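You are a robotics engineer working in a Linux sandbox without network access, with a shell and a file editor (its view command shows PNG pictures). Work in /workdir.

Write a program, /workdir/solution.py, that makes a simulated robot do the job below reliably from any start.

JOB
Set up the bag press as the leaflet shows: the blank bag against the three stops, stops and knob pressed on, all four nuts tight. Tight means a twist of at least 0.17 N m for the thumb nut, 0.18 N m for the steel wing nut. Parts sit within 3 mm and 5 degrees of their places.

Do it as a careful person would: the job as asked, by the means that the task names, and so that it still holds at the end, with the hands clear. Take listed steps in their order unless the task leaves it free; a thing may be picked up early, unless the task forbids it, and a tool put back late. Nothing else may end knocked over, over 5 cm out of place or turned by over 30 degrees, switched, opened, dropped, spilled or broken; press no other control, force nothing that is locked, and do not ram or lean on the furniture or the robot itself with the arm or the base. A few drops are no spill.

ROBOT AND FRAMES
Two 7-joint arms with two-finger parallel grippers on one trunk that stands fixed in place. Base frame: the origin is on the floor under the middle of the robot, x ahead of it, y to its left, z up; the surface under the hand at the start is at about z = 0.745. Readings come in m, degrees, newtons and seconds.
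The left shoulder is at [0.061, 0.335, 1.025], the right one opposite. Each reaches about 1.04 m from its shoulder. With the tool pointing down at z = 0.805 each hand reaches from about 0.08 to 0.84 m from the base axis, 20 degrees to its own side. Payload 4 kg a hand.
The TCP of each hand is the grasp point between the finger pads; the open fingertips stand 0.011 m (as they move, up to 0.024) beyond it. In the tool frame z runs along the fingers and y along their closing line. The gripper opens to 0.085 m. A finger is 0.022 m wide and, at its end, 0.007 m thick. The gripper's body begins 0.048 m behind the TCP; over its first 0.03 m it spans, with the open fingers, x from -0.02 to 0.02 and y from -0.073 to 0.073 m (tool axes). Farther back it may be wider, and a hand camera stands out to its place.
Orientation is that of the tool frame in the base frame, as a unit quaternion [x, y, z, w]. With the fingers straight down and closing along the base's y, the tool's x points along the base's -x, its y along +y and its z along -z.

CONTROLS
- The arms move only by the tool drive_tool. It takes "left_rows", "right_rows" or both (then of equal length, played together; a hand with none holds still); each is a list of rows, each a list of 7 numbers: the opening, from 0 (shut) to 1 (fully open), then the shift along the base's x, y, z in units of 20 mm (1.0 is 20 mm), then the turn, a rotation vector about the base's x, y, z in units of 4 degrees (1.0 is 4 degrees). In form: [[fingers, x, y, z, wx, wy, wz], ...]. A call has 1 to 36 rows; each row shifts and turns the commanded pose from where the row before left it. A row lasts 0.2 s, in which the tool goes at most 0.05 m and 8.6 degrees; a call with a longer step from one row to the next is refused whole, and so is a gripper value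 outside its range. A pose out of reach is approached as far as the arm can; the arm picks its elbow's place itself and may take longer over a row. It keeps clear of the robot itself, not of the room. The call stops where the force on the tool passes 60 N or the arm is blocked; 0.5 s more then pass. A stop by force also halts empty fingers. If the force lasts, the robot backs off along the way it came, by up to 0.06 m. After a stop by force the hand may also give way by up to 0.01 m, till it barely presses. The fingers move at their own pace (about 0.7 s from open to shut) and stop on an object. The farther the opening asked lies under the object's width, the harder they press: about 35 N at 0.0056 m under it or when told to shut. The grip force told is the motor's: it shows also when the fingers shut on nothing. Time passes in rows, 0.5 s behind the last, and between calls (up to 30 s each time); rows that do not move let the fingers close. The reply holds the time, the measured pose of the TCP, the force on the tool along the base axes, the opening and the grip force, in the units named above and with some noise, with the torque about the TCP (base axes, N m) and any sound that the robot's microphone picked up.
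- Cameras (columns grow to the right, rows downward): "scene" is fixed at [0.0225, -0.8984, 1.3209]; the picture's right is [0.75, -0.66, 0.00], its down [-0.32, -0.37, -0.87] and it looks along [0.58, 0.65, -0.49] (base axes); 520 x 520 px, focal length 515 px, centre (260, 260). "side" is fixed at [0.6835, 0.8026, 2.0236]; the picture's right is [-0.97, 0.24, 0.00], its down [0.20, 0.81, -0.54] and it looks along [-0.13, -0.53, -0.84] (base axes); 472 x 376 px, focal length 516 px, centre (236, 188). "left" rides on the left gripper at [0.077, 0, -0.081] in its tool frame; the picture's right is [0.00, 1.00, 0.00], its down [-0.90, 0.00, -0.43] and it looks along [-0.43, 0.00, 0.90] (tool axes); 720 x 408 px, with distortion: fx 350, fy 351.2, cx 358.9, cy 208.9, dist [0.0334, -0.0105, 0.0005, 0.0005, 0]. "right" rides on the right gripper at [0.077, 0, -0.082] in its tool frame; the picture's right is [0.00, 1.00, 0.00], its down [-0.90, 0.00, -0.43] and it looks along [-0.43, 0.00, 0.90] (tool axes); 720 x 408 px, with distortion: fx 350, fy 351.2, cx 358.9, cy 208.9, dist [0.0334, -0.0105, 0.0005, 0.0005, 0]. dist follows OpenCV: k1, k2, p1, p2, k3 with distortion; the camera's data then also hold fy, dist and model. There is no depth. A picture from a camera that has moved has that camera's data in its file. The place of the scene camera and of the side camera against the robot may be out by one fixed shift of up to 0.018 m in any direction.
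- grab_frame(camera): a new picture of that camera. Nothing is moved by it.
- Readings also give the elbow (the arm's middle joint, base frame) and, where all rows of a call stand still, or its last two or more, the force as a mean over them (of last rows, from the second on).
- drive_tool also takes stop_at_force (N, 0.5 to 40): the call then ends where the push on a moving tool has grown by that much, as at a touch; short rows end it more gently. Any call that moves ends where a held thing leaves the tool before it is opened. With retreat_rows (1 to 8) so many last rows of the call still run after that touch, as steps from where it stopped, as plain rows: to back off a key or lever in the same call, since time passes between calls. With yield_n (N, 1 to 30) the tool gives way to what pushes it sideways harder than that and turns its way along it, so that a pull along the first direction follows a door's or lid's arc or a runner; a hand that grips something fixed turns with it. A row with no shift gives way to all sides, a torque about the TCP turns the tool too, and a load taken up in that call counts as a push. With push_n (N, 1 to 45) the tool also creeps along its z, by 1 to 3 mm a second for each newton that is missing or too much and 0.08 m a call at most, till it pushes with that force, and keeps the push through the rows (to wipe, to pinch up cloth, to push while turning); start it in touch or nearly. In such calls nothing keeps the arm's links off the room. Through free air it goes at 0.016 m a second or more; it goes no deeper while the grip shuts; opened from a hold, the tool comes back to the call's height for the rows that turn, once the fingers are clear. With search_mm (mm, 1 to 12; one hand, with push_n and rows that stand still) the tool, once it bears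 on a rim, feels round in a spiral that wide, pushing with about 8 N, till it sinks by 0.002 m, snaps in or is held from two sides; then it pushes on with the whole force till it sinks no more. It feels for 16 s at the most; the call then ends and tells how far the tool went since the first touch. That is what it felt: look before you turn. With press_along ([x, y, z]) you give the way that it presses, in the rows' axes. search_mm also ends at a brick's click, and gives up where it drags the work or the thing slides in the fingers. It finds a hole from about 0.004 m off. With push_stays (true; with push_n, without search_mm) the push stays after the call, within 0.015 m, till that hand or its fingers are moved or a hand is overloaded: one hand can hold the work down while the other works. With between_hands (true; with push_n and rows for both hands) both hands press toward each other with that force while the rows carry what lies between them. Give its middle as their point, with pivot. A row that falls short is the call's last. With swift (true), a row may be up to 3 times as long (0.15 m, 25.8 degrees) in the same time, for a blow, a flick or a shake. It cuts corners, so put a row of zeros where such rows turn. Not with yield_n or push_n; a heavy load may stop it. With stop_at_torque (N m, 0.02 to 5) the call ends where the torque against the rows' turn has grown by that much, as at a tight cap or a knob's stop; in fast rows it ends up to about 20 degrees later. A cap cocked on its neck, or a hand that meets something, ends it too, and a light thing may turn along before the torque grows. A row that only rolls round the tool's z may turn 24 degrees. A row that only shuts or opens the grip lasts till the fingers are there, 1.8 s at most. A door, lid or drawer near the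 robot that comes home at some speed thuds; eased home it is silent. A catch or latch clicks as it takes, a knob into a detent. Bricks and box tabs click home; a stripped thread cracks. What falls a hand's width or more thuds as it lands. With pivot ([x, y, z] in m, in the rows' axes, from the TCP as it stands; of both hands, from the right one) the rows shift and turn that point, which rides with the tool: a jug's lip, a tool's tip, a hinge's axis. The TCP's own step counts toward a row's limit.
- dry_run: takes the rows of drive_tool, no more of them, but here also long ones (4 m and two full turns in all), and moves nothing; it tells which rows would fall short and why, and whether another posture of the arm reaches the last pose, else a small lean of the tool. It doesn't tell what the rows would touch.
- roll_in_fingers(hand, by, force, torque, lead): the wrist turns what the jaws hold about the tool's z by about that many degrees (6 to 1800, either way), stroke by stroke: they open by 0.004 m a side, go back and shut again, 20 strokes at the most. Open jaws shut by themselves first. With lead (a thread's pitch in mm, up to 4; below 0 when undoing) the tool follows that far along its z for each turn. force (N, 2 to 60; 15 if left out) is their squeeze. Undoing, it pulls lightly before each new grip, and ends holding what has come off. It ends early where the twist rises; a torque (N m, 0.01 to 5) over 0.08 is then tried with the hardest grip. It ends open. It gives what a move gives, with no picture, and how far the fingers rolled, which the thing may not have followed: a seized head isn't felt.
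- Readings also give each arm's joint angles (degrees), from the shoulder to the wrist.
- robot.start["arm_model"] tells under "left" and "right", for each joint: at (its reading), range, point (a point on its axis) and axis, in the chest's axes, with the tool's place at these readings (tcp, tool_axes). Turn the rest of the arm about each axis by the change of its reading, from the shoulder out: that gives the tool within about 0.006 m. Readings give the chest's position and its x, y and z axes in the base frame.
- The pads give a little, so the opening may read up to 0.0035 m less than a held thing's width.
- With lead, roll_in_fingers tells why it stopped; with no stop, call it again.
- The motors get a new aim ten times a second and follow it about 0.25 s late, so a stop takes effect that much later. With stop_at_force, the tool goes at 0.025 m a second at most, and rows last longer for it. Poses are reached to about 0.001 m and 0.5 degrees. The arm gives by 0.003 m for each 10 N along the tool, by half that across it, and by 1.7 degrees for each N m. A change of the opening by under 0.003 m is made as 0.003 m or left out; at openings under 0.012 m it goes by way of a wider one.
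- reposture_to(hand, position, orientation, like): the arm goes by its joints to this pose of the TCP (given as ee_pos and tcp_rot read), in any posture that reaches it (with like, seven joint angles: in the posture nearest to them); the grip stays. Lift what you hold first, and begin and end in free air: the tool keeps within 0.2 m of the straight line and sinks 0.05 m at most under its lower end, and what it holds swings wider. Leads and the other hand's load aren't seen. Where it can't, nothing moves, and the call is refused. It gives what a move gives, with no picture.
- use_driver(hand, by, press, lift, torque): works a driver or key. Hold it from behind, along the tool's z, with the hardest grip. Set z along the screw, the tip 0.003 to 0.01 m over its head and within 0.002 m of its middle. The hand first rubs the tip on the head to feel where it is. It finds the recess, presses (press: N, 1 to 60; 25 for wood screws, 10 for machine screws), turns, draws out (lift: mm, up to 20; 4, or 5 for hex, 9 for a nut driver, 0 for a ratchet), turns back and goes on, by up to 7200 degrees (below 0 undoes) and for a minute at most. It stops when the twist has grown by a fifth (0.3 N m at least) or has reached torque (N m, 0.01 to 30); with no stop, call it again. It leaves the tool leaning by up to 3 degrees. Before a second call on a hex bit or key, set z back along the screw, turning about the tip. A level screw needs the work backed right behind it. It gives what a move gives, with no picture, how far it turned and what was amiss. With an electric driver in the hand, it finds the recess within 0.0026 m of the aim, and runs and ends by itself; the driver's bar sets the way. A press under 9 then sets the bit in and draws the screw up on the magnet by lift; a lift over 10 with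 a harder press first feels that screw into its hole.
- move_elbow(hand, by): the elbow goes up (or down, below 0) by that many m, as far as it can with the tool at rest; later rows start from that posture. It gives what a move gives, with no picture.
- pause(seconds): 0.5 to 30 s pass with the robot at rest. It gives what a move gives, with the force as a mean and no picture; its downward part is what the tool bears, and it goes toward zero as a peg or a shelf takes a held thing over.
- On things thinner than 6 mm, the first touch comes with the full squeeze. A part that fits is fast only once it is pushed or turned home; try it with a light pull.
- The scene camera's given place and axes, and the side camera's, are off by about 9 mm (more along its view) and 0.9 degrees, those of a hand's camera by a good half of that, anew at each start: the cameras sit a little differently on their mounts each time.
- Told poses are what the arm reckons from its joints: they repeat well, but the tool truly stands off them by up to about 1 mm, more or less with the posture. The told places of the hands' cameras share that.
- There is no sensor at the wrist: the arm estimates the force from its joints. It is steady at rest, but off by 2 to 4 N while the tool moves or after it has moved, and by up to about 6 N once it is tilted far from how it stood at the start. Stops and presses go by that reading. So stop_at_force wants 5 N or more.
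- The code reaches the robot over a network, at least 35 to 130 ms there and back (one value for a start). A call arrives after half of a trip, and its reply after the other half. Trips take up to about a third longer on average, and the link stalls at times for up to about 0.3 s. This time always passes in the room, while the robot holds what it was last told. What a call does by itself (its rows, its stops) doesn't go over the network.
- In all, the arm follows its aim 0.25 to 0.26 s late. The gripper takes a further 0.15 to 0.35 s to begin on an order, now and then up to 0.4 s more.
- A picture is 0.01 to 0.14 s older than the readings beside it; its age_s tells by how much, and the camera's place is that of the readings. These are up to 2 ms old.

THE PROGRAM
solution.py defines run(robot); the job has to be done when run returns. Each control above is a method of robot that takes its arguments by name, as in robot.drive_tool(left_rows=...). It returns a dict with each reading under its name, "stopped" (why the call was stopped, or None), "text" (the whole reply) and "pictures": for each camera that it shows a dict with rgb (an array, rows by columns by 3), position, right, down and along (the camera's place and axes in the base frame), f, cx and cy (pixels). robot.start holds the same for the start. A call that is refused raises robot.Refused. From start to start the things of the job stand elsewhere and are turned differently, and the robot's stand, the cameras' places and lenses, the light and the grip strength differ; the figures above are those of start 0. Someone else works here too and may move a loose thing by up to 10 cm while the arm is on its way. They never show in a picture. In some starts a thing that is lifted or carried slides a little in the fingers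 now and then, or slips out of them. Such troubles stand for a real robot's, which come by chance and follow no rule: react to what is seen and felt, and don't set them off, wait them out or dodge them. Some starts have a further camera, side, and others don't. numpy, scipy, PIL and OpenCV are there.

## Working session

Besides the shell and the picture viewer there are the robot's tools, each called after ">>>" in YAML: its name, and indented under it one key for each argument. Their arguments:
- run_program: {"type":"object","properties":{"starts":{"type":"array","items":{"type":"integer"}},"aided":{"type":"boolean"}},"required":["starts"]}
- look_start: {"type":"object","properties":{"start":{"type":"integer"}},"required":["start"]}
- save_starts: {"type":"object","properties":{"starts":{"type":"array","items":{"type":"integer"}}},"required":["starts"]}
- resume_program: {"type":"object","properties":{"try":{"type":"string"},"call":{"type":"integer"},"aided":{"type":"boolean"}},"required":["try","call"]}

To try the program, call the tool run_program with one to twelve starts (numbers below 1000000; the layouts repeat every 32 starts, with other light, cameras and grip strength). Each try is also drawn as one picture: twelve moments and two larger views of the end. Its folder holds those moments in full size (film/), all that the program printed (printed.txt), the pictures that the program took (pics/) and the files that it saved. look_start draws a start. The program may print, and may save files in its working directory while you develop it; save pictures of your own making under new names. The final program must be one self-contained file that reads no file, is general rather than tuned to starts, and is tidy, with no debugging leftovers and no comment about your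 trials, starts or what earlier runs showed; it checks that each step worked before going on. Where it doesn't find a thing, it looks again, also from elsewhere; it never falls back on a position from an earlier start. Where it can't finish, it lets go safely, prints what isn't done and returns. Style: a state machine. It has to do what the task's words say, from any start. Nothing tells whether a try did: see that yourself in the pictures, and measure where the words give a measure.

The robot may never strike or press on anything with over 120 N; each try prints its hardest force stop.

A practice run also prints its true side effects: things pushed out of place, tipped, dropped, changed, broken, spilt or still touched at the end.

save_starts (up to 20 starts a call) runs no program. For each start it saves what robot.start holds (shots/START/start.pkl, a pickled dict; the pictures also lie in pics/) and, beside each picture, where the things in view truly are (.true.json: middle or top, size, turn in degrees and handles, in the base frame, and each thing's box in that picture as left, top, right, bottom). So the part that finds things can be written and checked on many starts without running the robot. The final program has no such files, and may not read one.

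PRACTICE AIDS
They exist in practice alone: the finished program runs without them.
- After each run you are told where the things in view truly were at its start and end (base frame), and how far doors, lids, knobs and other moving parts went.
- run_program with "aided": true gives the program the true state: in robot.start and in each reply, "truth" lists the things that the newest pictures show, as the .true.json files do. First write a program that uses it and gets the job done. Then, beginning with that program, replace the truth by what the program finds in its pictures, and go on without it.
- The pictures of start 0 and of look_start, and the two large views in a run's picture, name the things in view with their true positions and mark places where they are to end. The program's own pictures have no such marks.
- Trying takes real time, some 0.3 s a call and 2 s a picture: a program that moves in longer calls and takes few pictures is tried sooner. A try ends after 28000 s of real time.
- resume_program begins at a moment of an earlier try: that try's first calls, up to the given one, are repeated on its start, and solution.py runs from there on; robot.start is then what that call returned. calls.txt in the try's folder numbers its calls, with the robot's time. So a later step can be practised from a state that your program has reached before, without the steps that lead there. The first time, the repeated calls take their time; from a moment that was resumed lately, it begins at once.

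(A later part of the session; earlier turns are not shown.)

```bash
cd /workdir && sed -n 1,360p src/h_job.py
```

```text
# ---------------------------------------------------------------- the job

# Places to look at (mm, plate's frame), each with the yaw of the hand.
SURVEY = {"left": [(-330, -60, -90), (-330, 90, 0), (-330, -70, 0), (-330, 230, 90), (-350, 270, 0), (-330, -40, 90),
                   (-110, 30, 45), (-60, 230, 150)],
          "right": [(360, -80, -90), (380, 200, -90), (380, 210, 0), (380, 30, 0), (380, -120, 0), (360, -50, 90),
                    (20, 0, -45), (150, 230, -150)]}
SEARCH_SPOTS = [(100, -160), (300, -130), (470, -130), (470, 60), (300, 60), (470, 260), (300, 260), (100, 60)]
SEARCH_YAWS = [-45, 45, 110]
PINS_OF = {PLATE: PLATE_PINS, BAR: BAR_PINS, SCREEN: SCREEN_PINS}
BAG_CONTACTS = np.array([(-145, 2.5, 0), (-141.5, -57.5, 0), (102.5, -57.5, 0)]) * MM
THREAD_PITCH = 1 * MM
MOST_TROUBLES, MOST_ROUNDS, MOST_NUDGES = 8, 14, 12


class Trouble(Exception):
    """Something did not go as planned."""


class Step:
    """One part to be fitted: its place on its base, and how far above that place it first meets the base (mm).

    A part that has to be pressed or screwed home stays perched above its place till then.
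    """

    def __init__(self, kind, base, spot, entry, perch=0.0, yaw=0.0):
        self.kind, self.base, self.spot = kind, base, placed(*np.multiply(spot, MM), yaw)
        self.entry, self.perch = entry * MM, perch * MM
        self.troubles = self.rounds = self.stagings = self.searches = self.nudges = 0

    def covers(self, points, margin):
        """Which of these points of the base lie under the part in its place, or within the margin round it."""
        points, corners = self.spot.inv(points)[..., :2], self.kind.shape.corners[:, :2]
        return ((points > corners.min(0) - margin) & (points < corners.max(0) + margin)).all(-1)

    def pins(self):
        """The shape of the base's pins at the part's place, or None."""
        pins = [pin for pin in PINS_OF[self.base] if self.covers(pin.mean(0) * MM, 0.018)]
        return Shape(pins, step=0.7) if pins and self.kind is not BAG else None


def leaflet_steps():
    return ([Step(STOP, PLATE, (*xy, 0), 9, 3) for xy in STOP_PINS]
            + [Step(REST, PLATE, (*xy, 0), 14) for xy in REST_PLACES]
            + [Step(BLOCK, PLATE, (*xy, 0), 40) for xy in HINGE_STUDS]
            + [Step(BAR, PLATE, (0, 95, 0), 21)]
            + [Step(KEEPER, PLATE, (*xy, 21), 19) for xy in HINGE_STUDS]
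            + [Step(THUMB_NUT, PLATE, (*xy, 30), 10, 6.5) for xy in HINGE_STUDS]
            + [Step(BAG, PLATE, (19.5, -1.2, 0), 18), Step(SCREEN, BAR, (0, -95.3, 3), 19)]
            + [Step(JAW, BAR, (*xy, 23), 21) for xy in BAR_STUDS]
            + [Step(WING_NUT, BAR, (*xy, 31.3), 12.7, 9, 90) for xy in BAR_STUDS]
            + [Step(KNOB, SCREEN, (0, -85, 20), 9, 3), Step(SQUEEGEE, PLATE, (0, SLOT_Y, 0), 18)])


class Job:
    """The state machine.  A state is a method that returns the next state, or raises Trouble."""

    def __init__(self, robot):
        self.robot, self.world, self.steps = robot, World(), leaflet_steps()
        self.arms = [Arm(robot, side) for side in ("left", "right")]
        self.arm = self.thing = self.obstacle = self.transfer = self.target = self.lost = None
        self.holding = self.plate_in_doubt = False

    def run(self, state):
        while state:
            try:
                state = state()
            except (Trouble, self.robot.Refused) as trouble:
                print(f"{self.step.kind.name}: {trouble}")
                self.step.troubles += 1
                state = None if state == self.give_up else self.recover if self.step.troubles < MOST_TROUBLES else self.give_up

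    @property
    def step(self):
        return self.steps[0]

    @property
    def goal(self):
        return self.world.one(self.step.base).pose @ self.step.spot

    def favouring(self, arm, by):
        return {other: by * (other is not arm) for other in self.arms}

    def nearest_arm(self, place):
        return min(self.arms, key=lambda arm: np.linalg.norm(arm.shoulder - place))

    # ------------------------------------------------------------ moving and looking

    def use(self, arm):
        """Makes this the working arm, with the other one out of its way."""
        if self.arm not in (None, arm):
            self.park()
        self.arm = arm

    def park(self):
        self.go(Pose(self.arm.shoulder + 0.29 * X + 0.21 * self.arm.outward + 0.03 * Z, DOWN))

    def go(self, pose, opening=None):
        """Takes the hand, and what it holds, through free air to the pose."""
        arm, load = self.arm, self.thing if self.holding else None
        if opening is not None:
            arm.asked_opening = opening
        for attempt in range(3):
            way = route(self.world, arm, pose, load)
            if way and arm.move(*way, pace=0.028 if load else 0.045) and distance(arm.aim, arm.pose) < 6 * MM:
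                arm.trim()
                arm.raise_elbow()
                return
            log("go failed", bool(way), arm.reply["stopped"], pose.p - arm.pose.p)  #DEV
            arm.take_pose_as_aim()
            self.check_hold()
            arm.raise_elbow()
            if attempt or not way:
                retreat = Pose(arm.shoulder + (0.36, 0, 0.09), tool_rotation(arm.yaw))
                arm.move(*route(self.world, arm, retreat, load) or [arm.aim.raised(0.05)])
                arm.unwind()
        arm.missed.append(pose)
        raise Trouble("the arm found no way")

    def descend(self, above, below, force, pace):
        """Goes straight down from one pose to the other; tells whether it met nothing on the way."""
        return self.arm.move(above, below, pace=pace, stop_at_force=force)

    def check_hold(self):
        if self.holding and self.arm.opening < self.transfer.width - 5 * MM:
            held = self.arm.pose @ self.thing.in_hand
            lowest = held(self.thing.shape.corners)[:, 2].min()
            self.thing.pose, self.holding = held.raised(self.world.ground(held.p[None], self.thing)[0] - lowest), False
            raise Trouble("it slipped out of the fingers")

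    def look_at(self, place, span, yaw=None, *but, along=Z):
        """Two views of the place, from a little apart."""
        arm, pose = self.arm, viewpoint(self.world, self.arm, place, span, yaw, *but, along=along)
        if not pose:
            raise Trouble("there is no view of it")
        self.go(pose, FULL_OPENING)
        views = [arm.look()]
        others = [pose.shifted(side * 0.05 * pose.R[:, 1]) for side in (1, -1)]
        other = min(others, key=lambda it: arm.strain(it.p, it.R) - 99 * self.world.clearance(hand_boxes(FULL_OPENING), it))
        self.go(other if arm.strain(other.p, other.R) < np.inf else pose.raised(0.03))
        return views + [arm.look()]

    def tour(self, arm, spots, span):
        """Pictures of these spots; those that the arm cannot get to see are left out."""
        pictures = []
        for x, y, yaw in spots:
            target = self.world.plate.pose((x * MM, y * MM, 0.06 if abs(yaw) == 150 else -PLATE_THICKNESS))
            pose = viewpoint(self.world, arm, target, span, yaw)
            if pose:
                self.use(arm)
                self.go(pose, FULL_OPENING)
                pictures.append(arm.picture())
        return pictures

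    def sight_base(self, views):
        """Puts the step's base where these views show it; that cancels the errors of the arm and its camera."""
        base, pins = self.world.one(self.step.base), self.step.pins
        views = self.world.dress(views, base, *self.world.all(PINS))
        pose = slid_onto_edges(views, [base.shape, pins] if pins else [base.shape], base.pose, 8 * MM)
        if pins:
            pose, score = centred_on_pins(views, pins, pose)
        else:
            pose = fit(views, base.shape, pose, (1.5, 1.5, 0.02, 0.01, 0.01, 0.1), (3, 2, 2))
            score = edge_score(views, base.shape, pose)
        log("base", ((pose @ self.step.spot).p - self.goal.p) / MM, score)  #DEV
        show("base", views[0], (pins or base.shape, pose))  #DEV
        if score < 0.4 - 0.04 * self.step.troubles:
            self.plate_in_doubt = True
            raise Trouble(f"the {base.kind.name} is not where it was seen")
        self.plate_in_doubt |= distance(pose, base.pose) > 4 * MM
        motion = pose @ base.pose.inv
        self.world.shift(base, motion)
        return motion

    def sight_in_place(self, views):
        """Tells whether these views show the part at the step's place or perched over it; if so, its pose is set."""
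        thing, step = self.thing, self.step
        views = self.world.dress(views, thing)
        starts = [slid_onto_edges(views, [thing.shape], self.goal @ placed(z=rise, yaw=yaw), 4 * MM)
                  for rise in {0, step.perch} for yaw in (range(0, 180, 10) if step.kind is WING_NUT else [0])]
        fits = [fit(views, thing.shape, start, (2, 2, 2, 1.5, 1.5, 5), (6, 4, 3, 2, 2)) for start in starts]
        seen = best(Thing(thing.kind, pose, edge_score(views, thing.shape, pose)) for pose in fits)
        log("in place", (seen.place - self.goal(thing.shape.centre)) / MM, rotation_vector(seen.pose.R @ self.goal.R.T), seen.rating, colour_score(views, thing.kind, seen.pose))  #DEV
        show("check", views[0], (thing.shape, seen.pose))  #DEV
        if seen.rating < 0.5 or not self.at_place(seen):
            return False
        thing.pose = seen.pose
        return True

    # ------------------------------------------------------------ states: finding things

    def find_plate(self):
        """Looks from where the hands start, from their easy postures, and then from ever higher up."""
        views = [arm.view(self.robot.start["pictures"][arm.side]) for arm in self.arms]
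        for rise in (0, 0.06, 0.12):
            for arm in self.arms:
                arm.move(arm.aim.shifted(rise * (Z - arm.outward))) if rise else arm.unwind()
                views.append(arm.look())
            for view in views:
                view.grey = colour_cast(view.smooth[view.open_area > 0][::50])
            self.world.spot_plate(views)
            if self.world.plate:
                return self.survey
        return self.give_up

    def survey(self):
        """Tours the bench with both cameras, calibrates them on those pictures, and finds all the things."""
        world, views = self.world, []
        for arm in self.arms:
            pictures = self.tour(arm, SURVEY[arm.side], 0.28)
            if not calibrate(arm, pictures):
                raise Trouble(f"the {arm.side} camera does not make out its fingers")
            bench = world.plate.pose(np.random.default_rng(0).uniform((0.26, -0.18, -0.018), (0.46, 0.37, -0.018), (300, 3)) * (-arm.outward[1], 1, 1))
            own = [arm.view(picture) for picture in pictures]
            arm.grey = colour_cast(np.vstack([view.sample(view.project(bench)[None])[0][view.sees(bench)] for view in own]))
            views += [arm.view(picture) for picture in pictures]
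        world.spot_fixtures(views)
        world.spot_loose_things(views, LOOSE_KINDS)
        log_world(world)  #DEV
        return self.choose

    def choose(self):
        """Picks the part for the leaflet's next step."""
        world = self.world
        if not self.steps:
            return self.finish
        if self.plate_in_doubt:
            return self.track_plate
        if self.lost:
            return self.search_nearby
        if world.open_hunches():
            return self.follow_hunch
        if not world.loose(self.step.kind):
            return self.search
        self.step.rounds += 1
        self.thing = min(world.loose(self.step.kind), key=lambda thing: (
            not self.at_place(thing), not self.in_the_way(thing), thing.troubles, thing is not self.thing,
            thing.pose.tilt + 50 * np.linalg.norm(thing.place - self.goal.p)))
        if self.obstacle in world.things:
            self.thing = self.obstacle
        elif not self.in_the_way(self.thing):
            self.thing = next(filter(self.in_the_way, world.loose(*SMALL_KINDS)), self.thing)
        return self.inspect if self.step.rounds <= MOST_ROUNDS else self.give_up

    def in_the_way(self, thing):
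        """Whether the thing lies at, under or next to the step's place."""
        return self.step.covers((self.world.one(self.step.base).pose.inv @ thing.pose)(thing.shape.points), 8 * MM).any()

    def at_place(self, thing):
        """Whether the thing sits at the step's place, or perches over it."""
        if thing.kind is not self.step.kind:
            return False
        apart = thing.place - self.goal(thing.shape.centre)
        if thing.kind is BAG:
            return thing.pose.tilt < 20 and np.linalg.norm(apart) < 0.06
        pose = min((thing.pose @ same for same in thing.kind.same), key=lambda it: distance(it, self.goal))
        square = (np.linalg.norm(rotation_vector(pose.R @ self.goal.R.T)) < 5
                  and np.ptp((pose(thing.shape.corners) - self.goal(thing.shape.corners))[:, 2]) < 5 * MM)
        return (np.linalg.norm(apart[:2]) < 4.5 * MM and -3 * MM < apart[2] < self.step.perch + 3 * MM
                and (thing.pose.tilt < 9 if self.step.perch else square))

    def follow_hunch(self):
        """Takes a close look at the likeliest of the patches that were unclear from afar."""
        _, kinds, place = hunch = max(self.world.open_hunches(), key=lambda hunch: hunch[0])
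        self.world.hunches = [other for other in self.world.hunches if other is not hunch]
        if viewpoint(self.world, self.nearest_arm(place), place, 0.17):
            self.use(self.nearest_arm(place))
            seen = self.world.spot_at(self.look_at(place, 0.17), kinds, place)
            log("hunch", place, seen and (seen.kind.name, seen.rating))  #DEV
        return self.choose

    def look_for(self, kind, tours):
        views = [arm.view(picture) for arm, spots in tours.items() for picture in self.tour(arm, spots, 0.26)]
        self.world.hunches = []
        for all_ways in (False, True):
            self.world.spot_loose_things(views, [kind], all_ways)
        log_world(self.world)  #DEV
        return self.choose

    def search_nearby(self):
        """Looks for a lost part round where it was last."""
        thing, self.lost = self.lost, None
        x, y, _ = self.world.plate.pose.inv(thing.place) / MM
        return self.look_for(thing.kind, {self.nearest_arm(thing.place): [(x, y - 50, 0), (x, y + 50, 0), (x - 50, y, 90), (x + 50, y, -90)]})

    def search(self):
        """Looks for the missing part over the whole bench, from new sides each time."""
        if self.step.searches == len(SEARCH_YAWS):
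            return self.give_up
        yaw = SEARCH_YAWS[self.step.searches]
        self.step.searches += 1
        return self.look_for(self.step.kind, {arm: [(x * -arm.outward[1], y, yaw * arm.outward[1]) for x, y in SEARCH_SPOTS] for arm in self.arms})

    def next_transfer(self, arms):
        world, thing, step, goal = self.world, self.thing, self.step, self.goal
        if step.kind is BAG:
            goal = goal @ Pose((3 * MM, -51.5 * MM, 59 * MM), turn(X, 90))
        if thing.kind is not step.kind or thing is self.obstacle:
            transfer = plan_moving_aside(world, arms, thing)
        elif thing.kind is WING_NUT and abs(thing.pose.R[2, 1]) > 0.92:
            transfer = plan_righting(world, arms, thing)
        else:
            transfer = plan_transfer(world, arms, thing, goal, step.entry, 3 * (1 + step.stagings))
        return transfer or plan_rough_transfer(world, arms, thing)

    def inspect(self):
        """Takes a close look at the part, with the hand that is to pick it up."""
        thing, yaw = self.thing, None
        transfer = None if self.at_place(thing) else self.next_transfer(self.favouring(self.arm, 0.3))
        if transfer and thing.kind in SMALL_KINDS:
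            yaw = yaw_and_lean((transfer.start @ transfer.take).R)[0]
        self.use(transfer.arm if transfer else self.nearest_arm(thing.place))
        views = self.look_at(thing.place, 0.15 + thing.shape.radius, yaw, thing, along=thing.telling_line)
        if thing.kind is self.step.kind and self.in_the_way(thing) and self.sight_in_place(views):
            return self.fasten
        place, line = thing.place, thing.telling_line
        there = self.world.spot_again(views, thing)
        log("inspect", thing.kind.name, there and ((thing.place - place) / MM, thing.pose.p, thing.pose.yaw, thing.pose.tilt, thing.rating))  #DEV
        show("inspect", views[0], (thing.shape, thing.pose))  #DEV
        if not there:
            self.lost = thing
            raise Trouble("it is not where it was seen")
        if self.at_place(thing):
            return self.fasten
        return self.plan if np.linalg.norm(thing.place - place) < 0.03 and abs(thing.telling_line @ line) > 0.8 else self.choose

    def plan(self):
        """Plans the part's next transfer; if no hand gets at it, its nearest neighbour is to be moved first."""
        thing = self.thing
        self.transfer = self.next_transfer(self.favouring(self.arm, 2))
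        if not self.transfer:
            self.obstacle = self.world.nearest_obstacle(thing)
            raise Trouble(f"no hand can take the {thing.kind.name}")
        log_transfer(self.transfer)  #DEV
        self.use(self.transfer.arm)
        return self.sight_bar if thing.kind is SCREEN and self.transfer.final else self.grasp

    def sight_bar(self):
        """The screen will hide the bar from the hand that carries it, so that hand looks at the bar first."""
        transfer, bar = self.transfer, self.world.one(BAR)
        views = self.look_at(bar.place, 0.2, yaw_and_lean((transfer.goal @ transfer.hold).R)[0])
        transfer.goal = self.sight_base(views) @ transfer.goal
        return self.grasp

    # ------------------------------------------------------------ states: moving a part

    def grasp(self):
        """Makes sure from just above that the part is still there, takes it and lifts it."""
        arm, thing, transfer = self.arm, self.thing, self.transfer
        tool = transfer.start @ transfer.take
        back = way_out(tool)
        self.go(tool.shifted(0.035 * back), transfer.first_opening)
        views = self.world.dress([arm.look()], thing)
        seen = fit(views, thing.shape, transfer.start, (2, 2, 0.02, 0.02, 0.02, 1), (6, 4, 3, 2))
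        log("pregrasp", (seen(thing.shape.centre) - thing.place) / MM, rotation_vector(seen.R @ transfer.start.R.T), edge_support(views, thing.shape, seen), edge_score(views, thing.shape, seen))  #DEV
        show("pregrasp", views[0], (thing.shape, seen))  #DEV
        if thing.kind is not BAG:
```

```bash
cd /workdir && sed -n 360,700p src/h_job.py
```

```text
        if thing.kind is not BAG:
            if edge_score(views, thing.shape, seen) < 0.35:
                raise Trouble("it has been moved")
            tool = seen @ transfer.take
        if not (arm.move(tool.shifted(0.03 * back)) and arm.move(tool, pace=0.005, stop_at_force=12)):
            raise Trouble("the fingers met something on their way down")
        arm.set_opening(0 if transfer.rough else max(0, transfer.width - 8 * MM))
        log("gripped", arm.opening, transfer.width, (arm.pose.inv @ tool).p / MM)  #DEV
        if transfer.rough:
            transfer.width = max(arm.opening, 8 * MM)
        if not transfer.width - 4.5 * MM < arm.opening < max(transfer.width + 2.5 * MM, transfer.first_opening - 7.5 * MM):
            raise Trouble("the fingers did not shut on it")
        thing.in_hand = Pose((arm.pose.inv @ tool).p * (1, 0, 1)) @ transfer.hold.inv
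        self.holding = True
        arm.move(arm.aim.raised(0.045), pace=0.012)
        self.check_hold()
        return self.carry

    def sight_held(self, view):
        """Finds how the part sits in the fingers: as it was taken, unless the picture clearly shows that it slid."""
        thing = self.thing
        expected, axes = view.hand @ thing.in_hand, view.hand.R
        pose = fit([view], thing.shape, expected, (1, 0.05, 0.02, 0.02, 0.1, 0.02), (5, 3, 2, 2), axes)
        starts = [expected.turned(turn(axes[:, 1], angle), view.hand.p).shifted(-drop * Z) for angle in (-8, 0, 8) for drop in (0, 4 * MM)]
        slid = max((fit([view], thing.shape, start, (5, 0.05, 5, 0.05, 10, 0.05), (10, 6, 4, 3, 2, 2), axes) for start in starts),
                   key=lambda it: edge_score([view], thing.shape, it))
        scores = [edge_score([view], thing.shape, it) for it in (pose, slid)]
        log("held", *[(axes.T @ (it(thing.shape.centre) - expected(thing.shape.centre)) / MM, axes.T @ rotation_vector(it.R @ expected.R.T)) for it in (pose, slid)], scores)  #DEV
        clearly = scores[1] > scores[0] + 0.1 + 0.2 * ramp(distance(slid, pose), 4 * MM, 1.5 * MM)
        thing.in_hand = view.hand.inv @ (slid if clearly else pose)
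        show("held", view, (thing.shape, view.hand @ thing.in_hand))  #DEV
        if max(scores) < 0.25:
            raise Trouble("it has twisted in the fingers")

    def carry(self):
        """Brings the part near its target, and looks at both."""
        arm, thing, transfer, step = self.arm, self.thing, self.transfer, self.step
        self.target = transfer.goal
        above = (self.target @ thing.in_hand.inv).raised(0.018 + step.entry * transfer.final)
        blind = thing.kind in (BAG, SCREEN) or not transfer.final
        base = self.world.one(step.base)
        self.go(above if blind else hover_pose(self.world, arm, thing, above, base.pose((step.pins or base.shape).points)))
        self.check_hold()
        if thing.kind is BAG:
            return self.lay_bag
        view = arm.look()
        if not transfer.rough:
            self.sight_held(view)
        if not transfer.final:
            step.stagings += 1
            return self.set_down
        thing.pose = view.hand @ thing.in_hand
        if not blind:
            self.target = self.sight_base([view]) @ self.target
        return self.seat

    def set_down(self):
        """Lowers the part onto the mat, for a new grip or for the other hand."""
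        tool = self.target @ self.thing.in_hand.inv
        self.go(tool.raised(0.015))
        self.check_hold()
        self.arm.move(tool.raised(-0.5 * MM), pace=0.004, stop_at_force=10)
        log("set down", (self.arm.pose.p - tool.p) / MM, self.arm.reply["stopped"])  #DEV
        self.release()
        self.obstacle = None
        return self.choose

    def seat(self):
        """Lowers the part onto its pins or into its place; where it bears on a rim, it feels for the way in."""
        arm, step, tool = self.arm, self.step, self.target @ self.thing.in_hand.inv
        above = tool.raised(step.entry + 0.01)
        self.go(above)
        self.check_hold()
        arm.move(above)
        if step.kind is SCREEN:
            tool = self.lead_in(tool)
        for attempt in range(5):
            height = arm.pose.p[2] - tool.p[2]
            if attempt == 0 or height > step.entry + 3 * MM:
                arm.move(tool.raised(-0.006), pace=0.0025, stop_at_force=7)
            else:
                arm.feel_down(12)
            log("seat", (arm.pose.p - tool.p) / MM, rotation_vector(arm.pose.R @ tool.R.T), arm.force, (arm.reply["stopped"] or "")[:50])  #DEV
            self.check_hold()
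            if arm.pose.p[2] - tool.p[2] < step.perch + 1.5 * MM:
                self.release()
                return self.fasten
            if np.linalg.norm((arm.pose.p - tool.p)[:2]) > 8 * MM:
                break
        raise Trouble("it does not go down")

    def lead_in(self, tool):
        """Brings the screen in edge by edge, first against the bar's back, then against one cheek; returns the pose for seating it."""
        across, away = self.target.R[:, 0], self.target.R[:, 1]
        side = np.sign(self.target.inv(tool.p)[0])

        def posed(pitch, roll, outward, forward, up):
            leaning = tool.turned(turn(across, -pitch) @ turn(away, side * roll), self.target((side * 0.1, 0.095, 0)))
            return leaning.shifted((side * outward * across + forward * away + up * Z) * MM)

        for way, lowered in (([posed(4.5, 0, 0, -3, 22)], posed(4.5, 0, 0, -3, 12)),
                             ([posed(4.5, 0, 0, 1, 12), posed(0, 0, 0, 1, 12), posed(0, 3, -3.5, 1, 12)], posed(0, 3, -3.5, 1, 4))):
            self.arm.move(*way, pace=0.002, swing=1.5)
            if not self.arm.move(lowered, pace=0.003, stop_at_force=8):
                raise Trouble("it meets something on its way in")
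        self.arm.move(posed(0, 3, 2.5, 1, 4), posed(0, 0, 2.5, 1, 4), posed(0, 0, 0, 1, 3), pace=0.002, swing=1)
        return posed(0, 0, 0, 1, 0)

    def release(self):
        arm = self.arm
        self.thing.pose, self.holding = arm.pose @ self.thing.in_hand, False
        arm.set_opening(self.transfer.last_opening)
        if not arm.move(arm.aim.shifted(0.04 * way_out(arm.aim)), pace=0.015):
            arm.take_pose_as_aim()

    def lay_bag(self):
        """Stands the bag just behind the front stops, and lowers it onto its back with the far finger."""
        arm, bag = self.arm, self.thing
        tool, foot = self.target @ bag.in_hand.inv, self.target((0, -57.5 * MM, 0))
        across = self.goal.R[:, 0]
        leaning = tool.turned(turn(across, -10), foot)
        arm.move(tool, leaning, pace=0.006, swing=3)
        self.holding = False
        arm.set_opening(0.022)
        top = self.target((0, 57.5 * MM, 0))
        tips = leaning((0, 0, fingertip(0.022) - 0.014))
        along = (tips - top) @ across * across
        arc = [Pose(foot + turn(across, -angle) @ (top - foot) + along - 0.011 * self.goal.R[:, 1] - (fingertip(0.022) - 0.014) * tool.R[:, 2], tool.R)
               for angle in range(20, 61, 5)]
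        arm.move(*arc, pace=0.008, swing=3)
        arm.move(arm.aim.shifted(0.02 * self.goal.R[:, 1]), arm.aim.shifted(0.025 * self.goal.R[:, 1] + 0.04 * Z), pace=0.006)
        bag.pose = self.goal.shifted(3 * MM * across)
        return self.align_bag

    # ------------------------------------------------------------ states: making a part fast

    def fasten(self):
        return {STOP: self.press, KNOB: self.press, THUMB_NUT: self.screw_thumb_nut, WING_NUT: self.screw_wing_nut,
                BAG: self.align_bag}.get(self.step.kind, self.check)

    def press(self):
        """Presses the part home with the shut fingertips, listening for its snap."""
        thing = self.thing
        top = np.r_[thing.pose.p[:2], self.goal(thing.shape.corners)[:, 2].max()]
        stance = fingertip_stance(self.world, self.favouring(self.arm, 1), top, thing)
        if not stance:
            raise Trouble("no hand can press it")
        arm, pose = stance
        self.use(arm)
        self.go(pose.raised(0.015), 0)
        self.descend(pose.raised(0.014), pose.raised(-0.045), 40, 0.003)
        snapped, left = "snap" in arm.reply["text"], arm.pose.p[2] - pose.p[2]
        log("pressed", (arm.pose.p - pose.p) / MM, arm.force, snapped)  #DEV
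        arm.move(pose.raised(0.03))
        if abs(left) > (3 if snapped else 1.2) * MM:
            raise Trouble("it is not home")
        thing.pose = Pose(np.r_[thing.pose.p[:2], self.goal.p[2]], self.goal.R)
        return self.check

    def begin_strokes(self, height, opening, carried):
        """Strokes round the nut as it will sit in the end, and how far above that it is now."""
        nut = self.thing
        rise = np.clip(nut.pose.p[2] - self.goal.p[2], 0, self.step.perch)
        nut.pose = placed(*nut.pose.p[:2], self.goal.p[2], nut.pose.yaw)
        strokes = plan_strokes(self.world, self.favouring(self.arm, 1), nut, height, opening, carried)
        if not strokes:
            raise Trouble("no hand can turn it")
        log("strokes", strokes.arm.side, strokes.lean, strokes.first, strokes.last, rise / MM)  #DEV
        self.use(strokes.arm)
        return strokes, rise

    def straddle(self, strokes, yaw, rise, opening):
        """Brings the open fingers down round the nut."""
        self.go(strokes.at(yaw, 0.034), opening)
        if not self.descend(strokes.at(yaw, 0.032), strokes.at(yaw, rise), 12, 0.005):
            raise Trouble("the fingers met something on their way down")

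    def screw_thumb_nut(self):
        """Turns the nut with the hardest grip, stroke by stroke, till it stands and its corners force the fingers apart."""
        strokes, rise = self.begin_strokes(6.5 * MM, 0.034, True)
        arm, first, last = self.arm, strokes.first, strokes.last
        self.straddle(strokes, first, rise, 0.034)
        while rise > -6 * THREAD_PITCH:
            arm.set_opening(0.015)
            if abs(arm.opening - 0.023) > 3 * MM:
                raise Trouble("the fingers did not shut on it")
            openings = []
            for start, end in itertools.pairwise([first, *np.linspace(last, last + 44, 5 if rise < MM else 1)[::-1]]):
                strokes.sweep(start, end, max(rise, 0))
                openings.append(arm.opening)
            log("stroke", rise / MM, (arm.pose.p - arm.aim.p) / MM, arm.force, np.round(np.array(openings) / MM, 1))  #DEV
            arm.set_opening(0.034)
            if (openings - np.minimum.accumulate(openings)).max() > 0.6 * MM:
                arm.move(arm.aim.raised(0.04), pace=0.015)
                return self.check
            rise -= (first - last) / 360 * THREAD_PITCH
            strokes.sweep(last, first, max(rise, 0))
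        raise Trouble("it does not get tight")

    def screw_wing_nut(self):
        """Drives the wings round between the nearly shut fingers, half a turn a time, till the twist rises twice running."""
        strokes, rise = self.begin_strokes(10 * MM, 0.047, False)
        arm, wings, last, tight = self.arm, self.thing.pose.yaw, strokes.last + 15, 0

        def entry():
            return strokes.first - (strokes.first - wings) % 180

        yaw = entry()
        self.straddle(strokes, yaw, rise, 0.03)
        while rise > -5 * THREAD_PITCH:
            arm.set_opening(0.02)
            if arm.opening > 0.026:
                raise Trouble("the wings lie across the fingers")
            through = strokes.sweep(yaw, last, max(rise, 0), rise < 2.3 * MM, stop_at_torque=0.4)
            log("stroke", rise / MM, yaw, arm.yaw, (arm.pose.p - arm.aim.p) / MM, arm.force, arm.torque, (arm.reply["stopped"] or "")[:60])  #DEV
            for _ in range(0 if through else 5):
                if arm.torque[2] < 0.42:
                    arm.move(strokes.at(arm.yaw - 3, max(rise, 0)))
                    log("   on", arm.torque[2], arm.opening)  #DEV
            rise -= max(yaw - arm.yaw - 35, 0) / 360 * THREAD_PITCH
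            wings, twist = arm.yaw + 35, arm.let_go(0.047)
            log("   twist", twist)  #DEV
            tight = tight + 1 if twist > 0.26 else 0
            if tight == 2:
                arm.move(arm.aim.raised(0.04), pace=0.015)
                self.thing.pose = placed(*self.thing.pose.p, wings)
                return self.check
            strokes.sweep(arm.yaw, entry(), max(rise, 0))
            yaw = entry()
        raise Trouble("it does not get tight")

    def align_bag(self):
        """Measures the gaps between the bag and the three stops."""
        world, bag = self.world, self.thing
        views = self.look_at(self.goal.p, 0.3, 0, bag)
        world.track_stops(views)
        views = world.dress(views, bag)
        starts = [slid_onto_edges(views, [bag.shape], pose, 0.018) for pose in (placed(*bag.pose.p[:2], PLATE_LEVEL, bag.pose.yaw), self.goal)]
        seen = best(sighting(views, BAG, fit(views, bag.shape, start, (4, 4, 0.05, 0.02, 0.02, 4), (8, 5, 3, 2, 2))) for start in starts)
        log("bag", (self.goal.inv @ seen.pose).p / MM, (self.goal.inv @ seen.pose).yaw, seen.rating)  #DEV
        show("bag", views[0], (bag.shape, seen.pose), (THREE_STOPS_SHAPE, world.plate.pose))  #DEV
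        if seen.rating < SURE:
            raise Trouble("it does not lie flat on the plate")
        bag.pose = seen.pose
        return self.nudge_bag if self.bag_gaps().max() > (1 + 0.15 * self.step.nudges) * MM else self.next_step

    def bag_gaps(self):
        """How far the bag stands off the left stop and off the two front stops."""
        moved = (self.goal.inv @ self.thing.pose)(BAG_CONTACTS) - BAG_CONTACTS
        return moved[(0, 1, 2), (0, 1, 1)]

    def nudge_bag(self):
        """Closes the widest gap: the shut fingertips push the bag's opposite edge, no farther than the gap is wide."""
        bag, gaps, pad = self.thing, self.bag_gaps(), 6.65 * MM
        self.step.nudges += 1
        if gaps.argmax() == 0:
            inward, edges = -X, [(145, y, 0) for y in (0, -20, 20)]
        else:
            inward, edges = -Y, [(x, 57.5, 0) for x in ((-20, -137), (-20, 99))[gaps.argmax() - 1]]
        for edge in np.multiply(edges, MM):
            start = bag.pose(edge - (pad + 2 * MM) * inward)
            reach = self.goal.R @ inward * ((edge - self.goal.inv(start)) @ inward - pad + 0.5 * MM)
            stance = fingertip_stance(self.world, self.favouring(self.arm, 2), start, bag, reach=reach)
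            if stance and self.step.nudges < MOST_NUDGES:
                arm, pose = stance
                self.use(arm)
                self.go(pose.raised(0.015), 0)
                arm.move(pose.raised(0.014), pose.raised(-2 * MM), pace=0.004)
                pose = pose.raised(arm.pose.p[2] - pose.p[2] - 0.2 * MM)
                arm.move(pose, pose.shifted(reach), pace=0.002)
                log("nudged", reach / MM, (arm.pose.p - arm.aim.p) / MM, (pose.p[2] - stance[1].p[2]) / MM, arm.force)  #DEV
                arm.move(pose.shifted(reach - 2 * MM * unit(reach)), pose.raised(0.03), pace=0.01)
                return self.align_bag
        raise Trouble("it does not come to lie against the stops")

    # ------------------------------------------------------------ states: checking, recovering, ending

    def check(self):
        """Looks whether the part sits at its place; if not, it finds out how else the part lies."""
        thing = self.thing
        views = self.look_at(thing.place, 0.15 + thing.shape.radius, None, thing)
        if not self.sight_in_place(views):
            self.lost = None if self.world.spot_again(views, thing) else thing
            self.plate_in_doubt = True
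            raise Trouble("it does not sit at its place")
        return self.next_step

    def next_step(self):
        thing, goal = self.thing, self.goal
        self.plate_in_doubt |= np.linalg.norm((thing.pose.p - goal.p)[:2]) > 3 * MM
        thing.pose = placed(*goal.p, thing.pose.yaw if thing.kind is WING_NUT else goal.yaw)
        thing.base, self.obstacle = self.world.one(self.step.base), None
        self.steps.pop(0)
        return self.choose

    def track_plate(self):
        """Looks whether the plate has been shifted."""
        self.plate_in_doubt = False
        self.world.track_plate(self.look_at(self.world.plate.pose.p, 0.36, None, *self.world.all(BAG, SCREEN)))
        return self.choose

    def recover(self):
        """Frees the hand, setting down what it holds, so that the step can begin anew."""
        arm, thing = self.arm, self.thing
        if not self.world.all(PINS):
            return self.survey if self.world.plate else self.find_plate
        if thing:
            thing.troubles += 1
        self.plate_in_doubt |= self.step.troubles % 3 == 2
        arm.take_pose_as_aim()
        if self.holding:
            arm.move(arm.aim.raised(0.05), pace=0.015)
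            self.check_hold()
            self.target = plan_putting_aside(self.world, arm, thing)
            if self.target:
                return self.set_down
            return self.give_up
        if self.world.clearance(hand_boxes(arm.opening), arm.pose) < 0.01:
            arm.set_opening(min(arm.opening + 2 * PLAY, FULL_OPENING))
            arm.move(arm.aim.raised(0.04), pace=0.015)
        return self.choose

    def give_up(self):
        """Lets go of what is held where it touches down, and tells what is not done."""
        print("Not done:", ", ".join(step.kind.name for step in self.steps))
        if self.holding:
            self.arm.move(self.arm.aim.raised(MAT_LEVEL - self.arm.aim.p[2]), pace=0.005, stop_at_force=8)
            self.release()
        if self.arm:
            self.park()

    def finish(self):
        self.park()
        print("The bag press is set up.")


def run(robot):
    job = Job(robot)
    job.run(job.find_plate)
```

```bash
cd /workdir && echo '{"real":4800,"troubles":14}' > tmp/conf.json; python3 build.py dev; cat exp/devwrap.py; cat build.py; df -h . | tail -1; du -sh runs
```

```text
import pickle,os,sys,json,time,io,traceback
_log=open('log.txt','w'); _S={'n':0,'t':0.0,'pic':0,'t0':time.time()}
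def _f(x):
    if isinstance(x,np.ndarray): return '['+' '.join(_f(float(v)) for v in x.ravel())+']'
    if isinstance(x,(float,np.floating)): return f'{x:.1f}' if abs(x)>=2 else f'{x:.3f}'.rstrip('0').rstrip('.') or '0'
    if isinstance(x,(tuple,list)): return '('+' '.join(_f(v) for v in x)+')'
    return str(x).replace('\n',' / ').replace('; the commanded pose is now the measured one','').replace('it sank and bears again, or is held from two sides','sank')
def log(*a): _log.write('   '+' '.join(_f(x) for x in a)+'\n'); _log.flush()
def log_miss(arm):
    if distance(arm.aim,arm.pose)>3.5*MM:
        t=arm.reply['text']; log('MISS',(arm.pose.p-arm.aim.p)/MM,rotation_vector(arm.pose.R@arm.aim.R.T),arm.force,t[t.index('chest axes'):].partition('\n')[2][:300])
def log_world(w):
    for t in w.things: log('  ',t.kind.name,w.plate.pose.inv(t.place)/MM,t.pose.yaw,t.pose.tilt,t.rating)
    log('plate',w.plate.pose.p,w.plate.pose.yaw,'hunches',[(r,k[0].tone,w.plate.pose.inv(p)[:2]/MM) for r,k,p in w.hunches])
def log_transfer(t):
    a,b=t.start@t.take,t.goal@t.hold
    log('transfer',t.arm.side,'final' if t.final else 'ROUGH' if t.rough else 'STAGE',t.cost,'w',t.width/MM,'pick',a.p,*yaw_and_lean(a.R),'put',b.p,*yaw_and_lean(b.R))
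def show(tag,view,*pairs):
    uv=view.project(pairs[0][1](pairs[0][0].corners)); lo=np.maximum(uv.min(0)-40,0).astype(int); hi=np.minimum(uv.max(0)+40,view.size).astype(int)
    if (hi<=lo+2).any(): lo,hi=np.zeros(2,int),view.size
    s=400/max(hi-lo); im=cv2.resize(np.ascontiguousarray(view.rgb[lo[1]:hi[1],lo[0]:hi[0],::-1]),None,fx=s,fy=s,interpolation=cv2.INTER_CUBIC)
    for sh,po in pairs:
        for p in shown_edges(view,sh,po)[2]: cv2.circle(im,tuple(np.round(((p-lo+0.5)*s-0.5)*8).astype(int)),8,(255,0,255),-1,cv2.LINE_AA,3)
    _S['pic']+=1; cv2.imwrite(f"v{_S['pic']:03d}_{tag}.jpg",im); log('pic',_S['pic'])if 0 else None
def snap(tag,arm):
    for cam in ('scene',arm.side):
        _S['pic']+=1; cv2.imwrite(f"v{_S['pic']:03d}_{tag}_{cam}.jpg",arm.robot.grab_frame(camera=cam)['pictures'][cam]['rgb'][:,:,::-1])
class _Counting:
    def __init__(s,r): s._r=r; s.start=r.start; s.Refused=r.Refused
    def __getattr__(s,name):
        def call(**kw):
            try: reply=getattr(s._r,name)(**kw)
            except s.Refused as e: log('REFUSED',name,str(e)[:300]); raise
            _S['n']+=1; _S['t']=reply.get('t',_S['t']); text=reply.get('text') or ''
            if name in('move_elbow','reposture_to'): log(name,kw.get('by'))
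            if not reply.get('stopped') and ('measured one' in text or 'push_n' in kw): log('TEXT',[l for l in text.split('\n') if not l.startswith(('left','right','chest','t:'))])
            if 'heard' in text: log('HEARD',text[text.index('heard'):].split('\n')[0])
            if reply.get('stopped') and not ({'stop_at_force','push_n','stop_at_torque'}&set(kw) and 'limit' not in reply['stopped'] and 'left' not in reply['stopped'][30:]): log('STOPPED',reply['stopped'][:250])
            return reply
        return call
_KINDS={k.name:k for k in list(globals().values()) if isinstance(k,Kind)}
_CLS={c.__name__:c for c in (Pose,Thing,World,Arm,Step,Transfer)}
def _pack(o,memo):
    if isinstance(o,Kind): return ('@kind',o.name)
    if isinstance(o,(Shape,_Counting)): return None
    if type(o).__name__ in _CLS:
        if id(o) not in memo: memo[id(o)]={'@cls':type(o).__name__}; memo[id(o)].update({k:_pack(v,memo) for k,v in vars(o).items() if k not in('reply','pins')})
        return memo[id(o)]
    if isinstance(o,(list,tuple)): return type(o)(_pack(v,memo) for v in o)
    return o
def _unpack(o,memo):
    if isinstance(o,tuple) and o and isinstance(o[0],str) and o[0]=='@kind': return _KINDS[o[1]]
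    if isinstance(o,dict) and '@cls' in o:
        if id(o) not in memo:
            x=memo[id(o)]=object.__new__(_CLS[o['@cls']]); vars(x).update({k:_unpack(v,memo) for k,v in o.items() if k!='@cls'})
            if isinstance(x,Thing): x.shape=x.kind.shape
        return memo[id(o)]
    if isinstance(o,(list,tuple)): return type(o)(_unpack(v,memo) for v in o)
    return o
def _wrap(name,f):
    def state(self):
        if name in('choose','fasten','carry','seat','check','align_bag'):
            memo={}; pickle.dump((name,{k:_pack(v,memo) for k,v in vars(self).items()}),open(f"ck_{_S['n']:04d}.pkl",'wb'))
        _log.write(f"{name} {self.steps[0].kind.name if self.steps else ''} #{_S['n']} t{_S['t']:.0f} v{_S['pic']+1} {self.arm.side if self.arm else ''}\n"); _log.flush()
        if name=='choose' and len(self.steps)<=CONF.get('until',-1): return None
        if time.time()-_S['t0']>CONF.get('real',3600): log('OUT OF TIME'); return None
        try: return f(self)
        except Trouble as e:
            log('TROUBLE',e); _S['troubles']=_S.get('troubles',0)+1
            if _S['troubles']>=CONF.get('troubles',99): return None
            raise
    return state
for _n in 'find_plate survey choose follow_hunch search search_nearby inspect plan sight_bar grasp carry set_down seat lay_bag fasten press screw_thumb_nut screw_wing_nut align_bag nudge_bag check track_plate recover give_up finish'.split():
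    setattr(Job,_n,_wrap(_n,getattr(Job,_n)))
CONF=json.load(open('/workdir/tmp/conf.json')); HOOK=None
def run(robot):
    r=_Counting(robot); t0=time.time()
    if robot.start['t']>1 and CONF.get('resume'):
        found=[]
        for ck in CONF['resume']:
            name,d=pickle.load(open(ck,'rb'))
            found.append((sum(np.linalg.norm(a['pose']['p']-np.array(robot.start[a['side']+'_ee_pos'])) for a in d['arms']) if 'left_ee_pos' in robot.start else 0,ck,name,d))
        _,ck,name,d=min(found,key=lambda f:f[0]); memo={}
        job=object.__new__(Job); vars(job).update({k:_unpack(v,memo) for k,v in d.items()}); job.robot=r; _S['n']=int(ck[-8:-4]); log('resumed',ck)
        for a in job.arms: a.robot=r; a.reply=robot.start
        if 'left_ee_pos' not in robot.start:
            rep=r.pause(seconds=.5)
            for a in job.arms: a.read(rep)
        fresh=leaflet_steps(); fresh=fresh[len(fresh)-len(job.steps):]
        job.steps=fresh if not CONF.get('keep_steps') else job.steps
        first=getattr(job,CONF.get('state') or name)
    else: job=Job(r); first=job.find_plate
    if CONF.get('only'): job.steps=[s for s in job.steps if s.kind.name in CONF['only']]
    try:
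        if HOOK: first=HOOK(job) or first
        if first!='end': job.run(first)
    except Exception: log(traceback.format_exc()); raise
    finally: print('left',len(job.steps),'t',round(_S['t']),'real',round(time.time()-t0),'calls',_S['n'])
"""build.py            -> lib.py and final solution.py (no #DEV lines)
   build.py dev [extra.py] -> solution.py with logging and checkpoints"""
import glob,sys
s=''.join(open(f).read() for f in sorted(glob.glob('/workdir/src/*.py')))
clean=''.join(l for l in s.splitlines(True) if not l.rstrip().endswith('#DEV'))
open('/workdir/lib.py','w').write(clean)
if len(sys.argv)>1:
    s+='\n\n'+open('/workdir/exp/devwrap.py').read()
    for f in sys.argv[2:]: s+='\n\n'+open(f).read()
    open('/workdir/solution.py','w').write(s)
else: open('/workdir/solution.py','w').write(clean)
/dev/vda        252G  4.9G   77G   7% /
3.3G	runs
```

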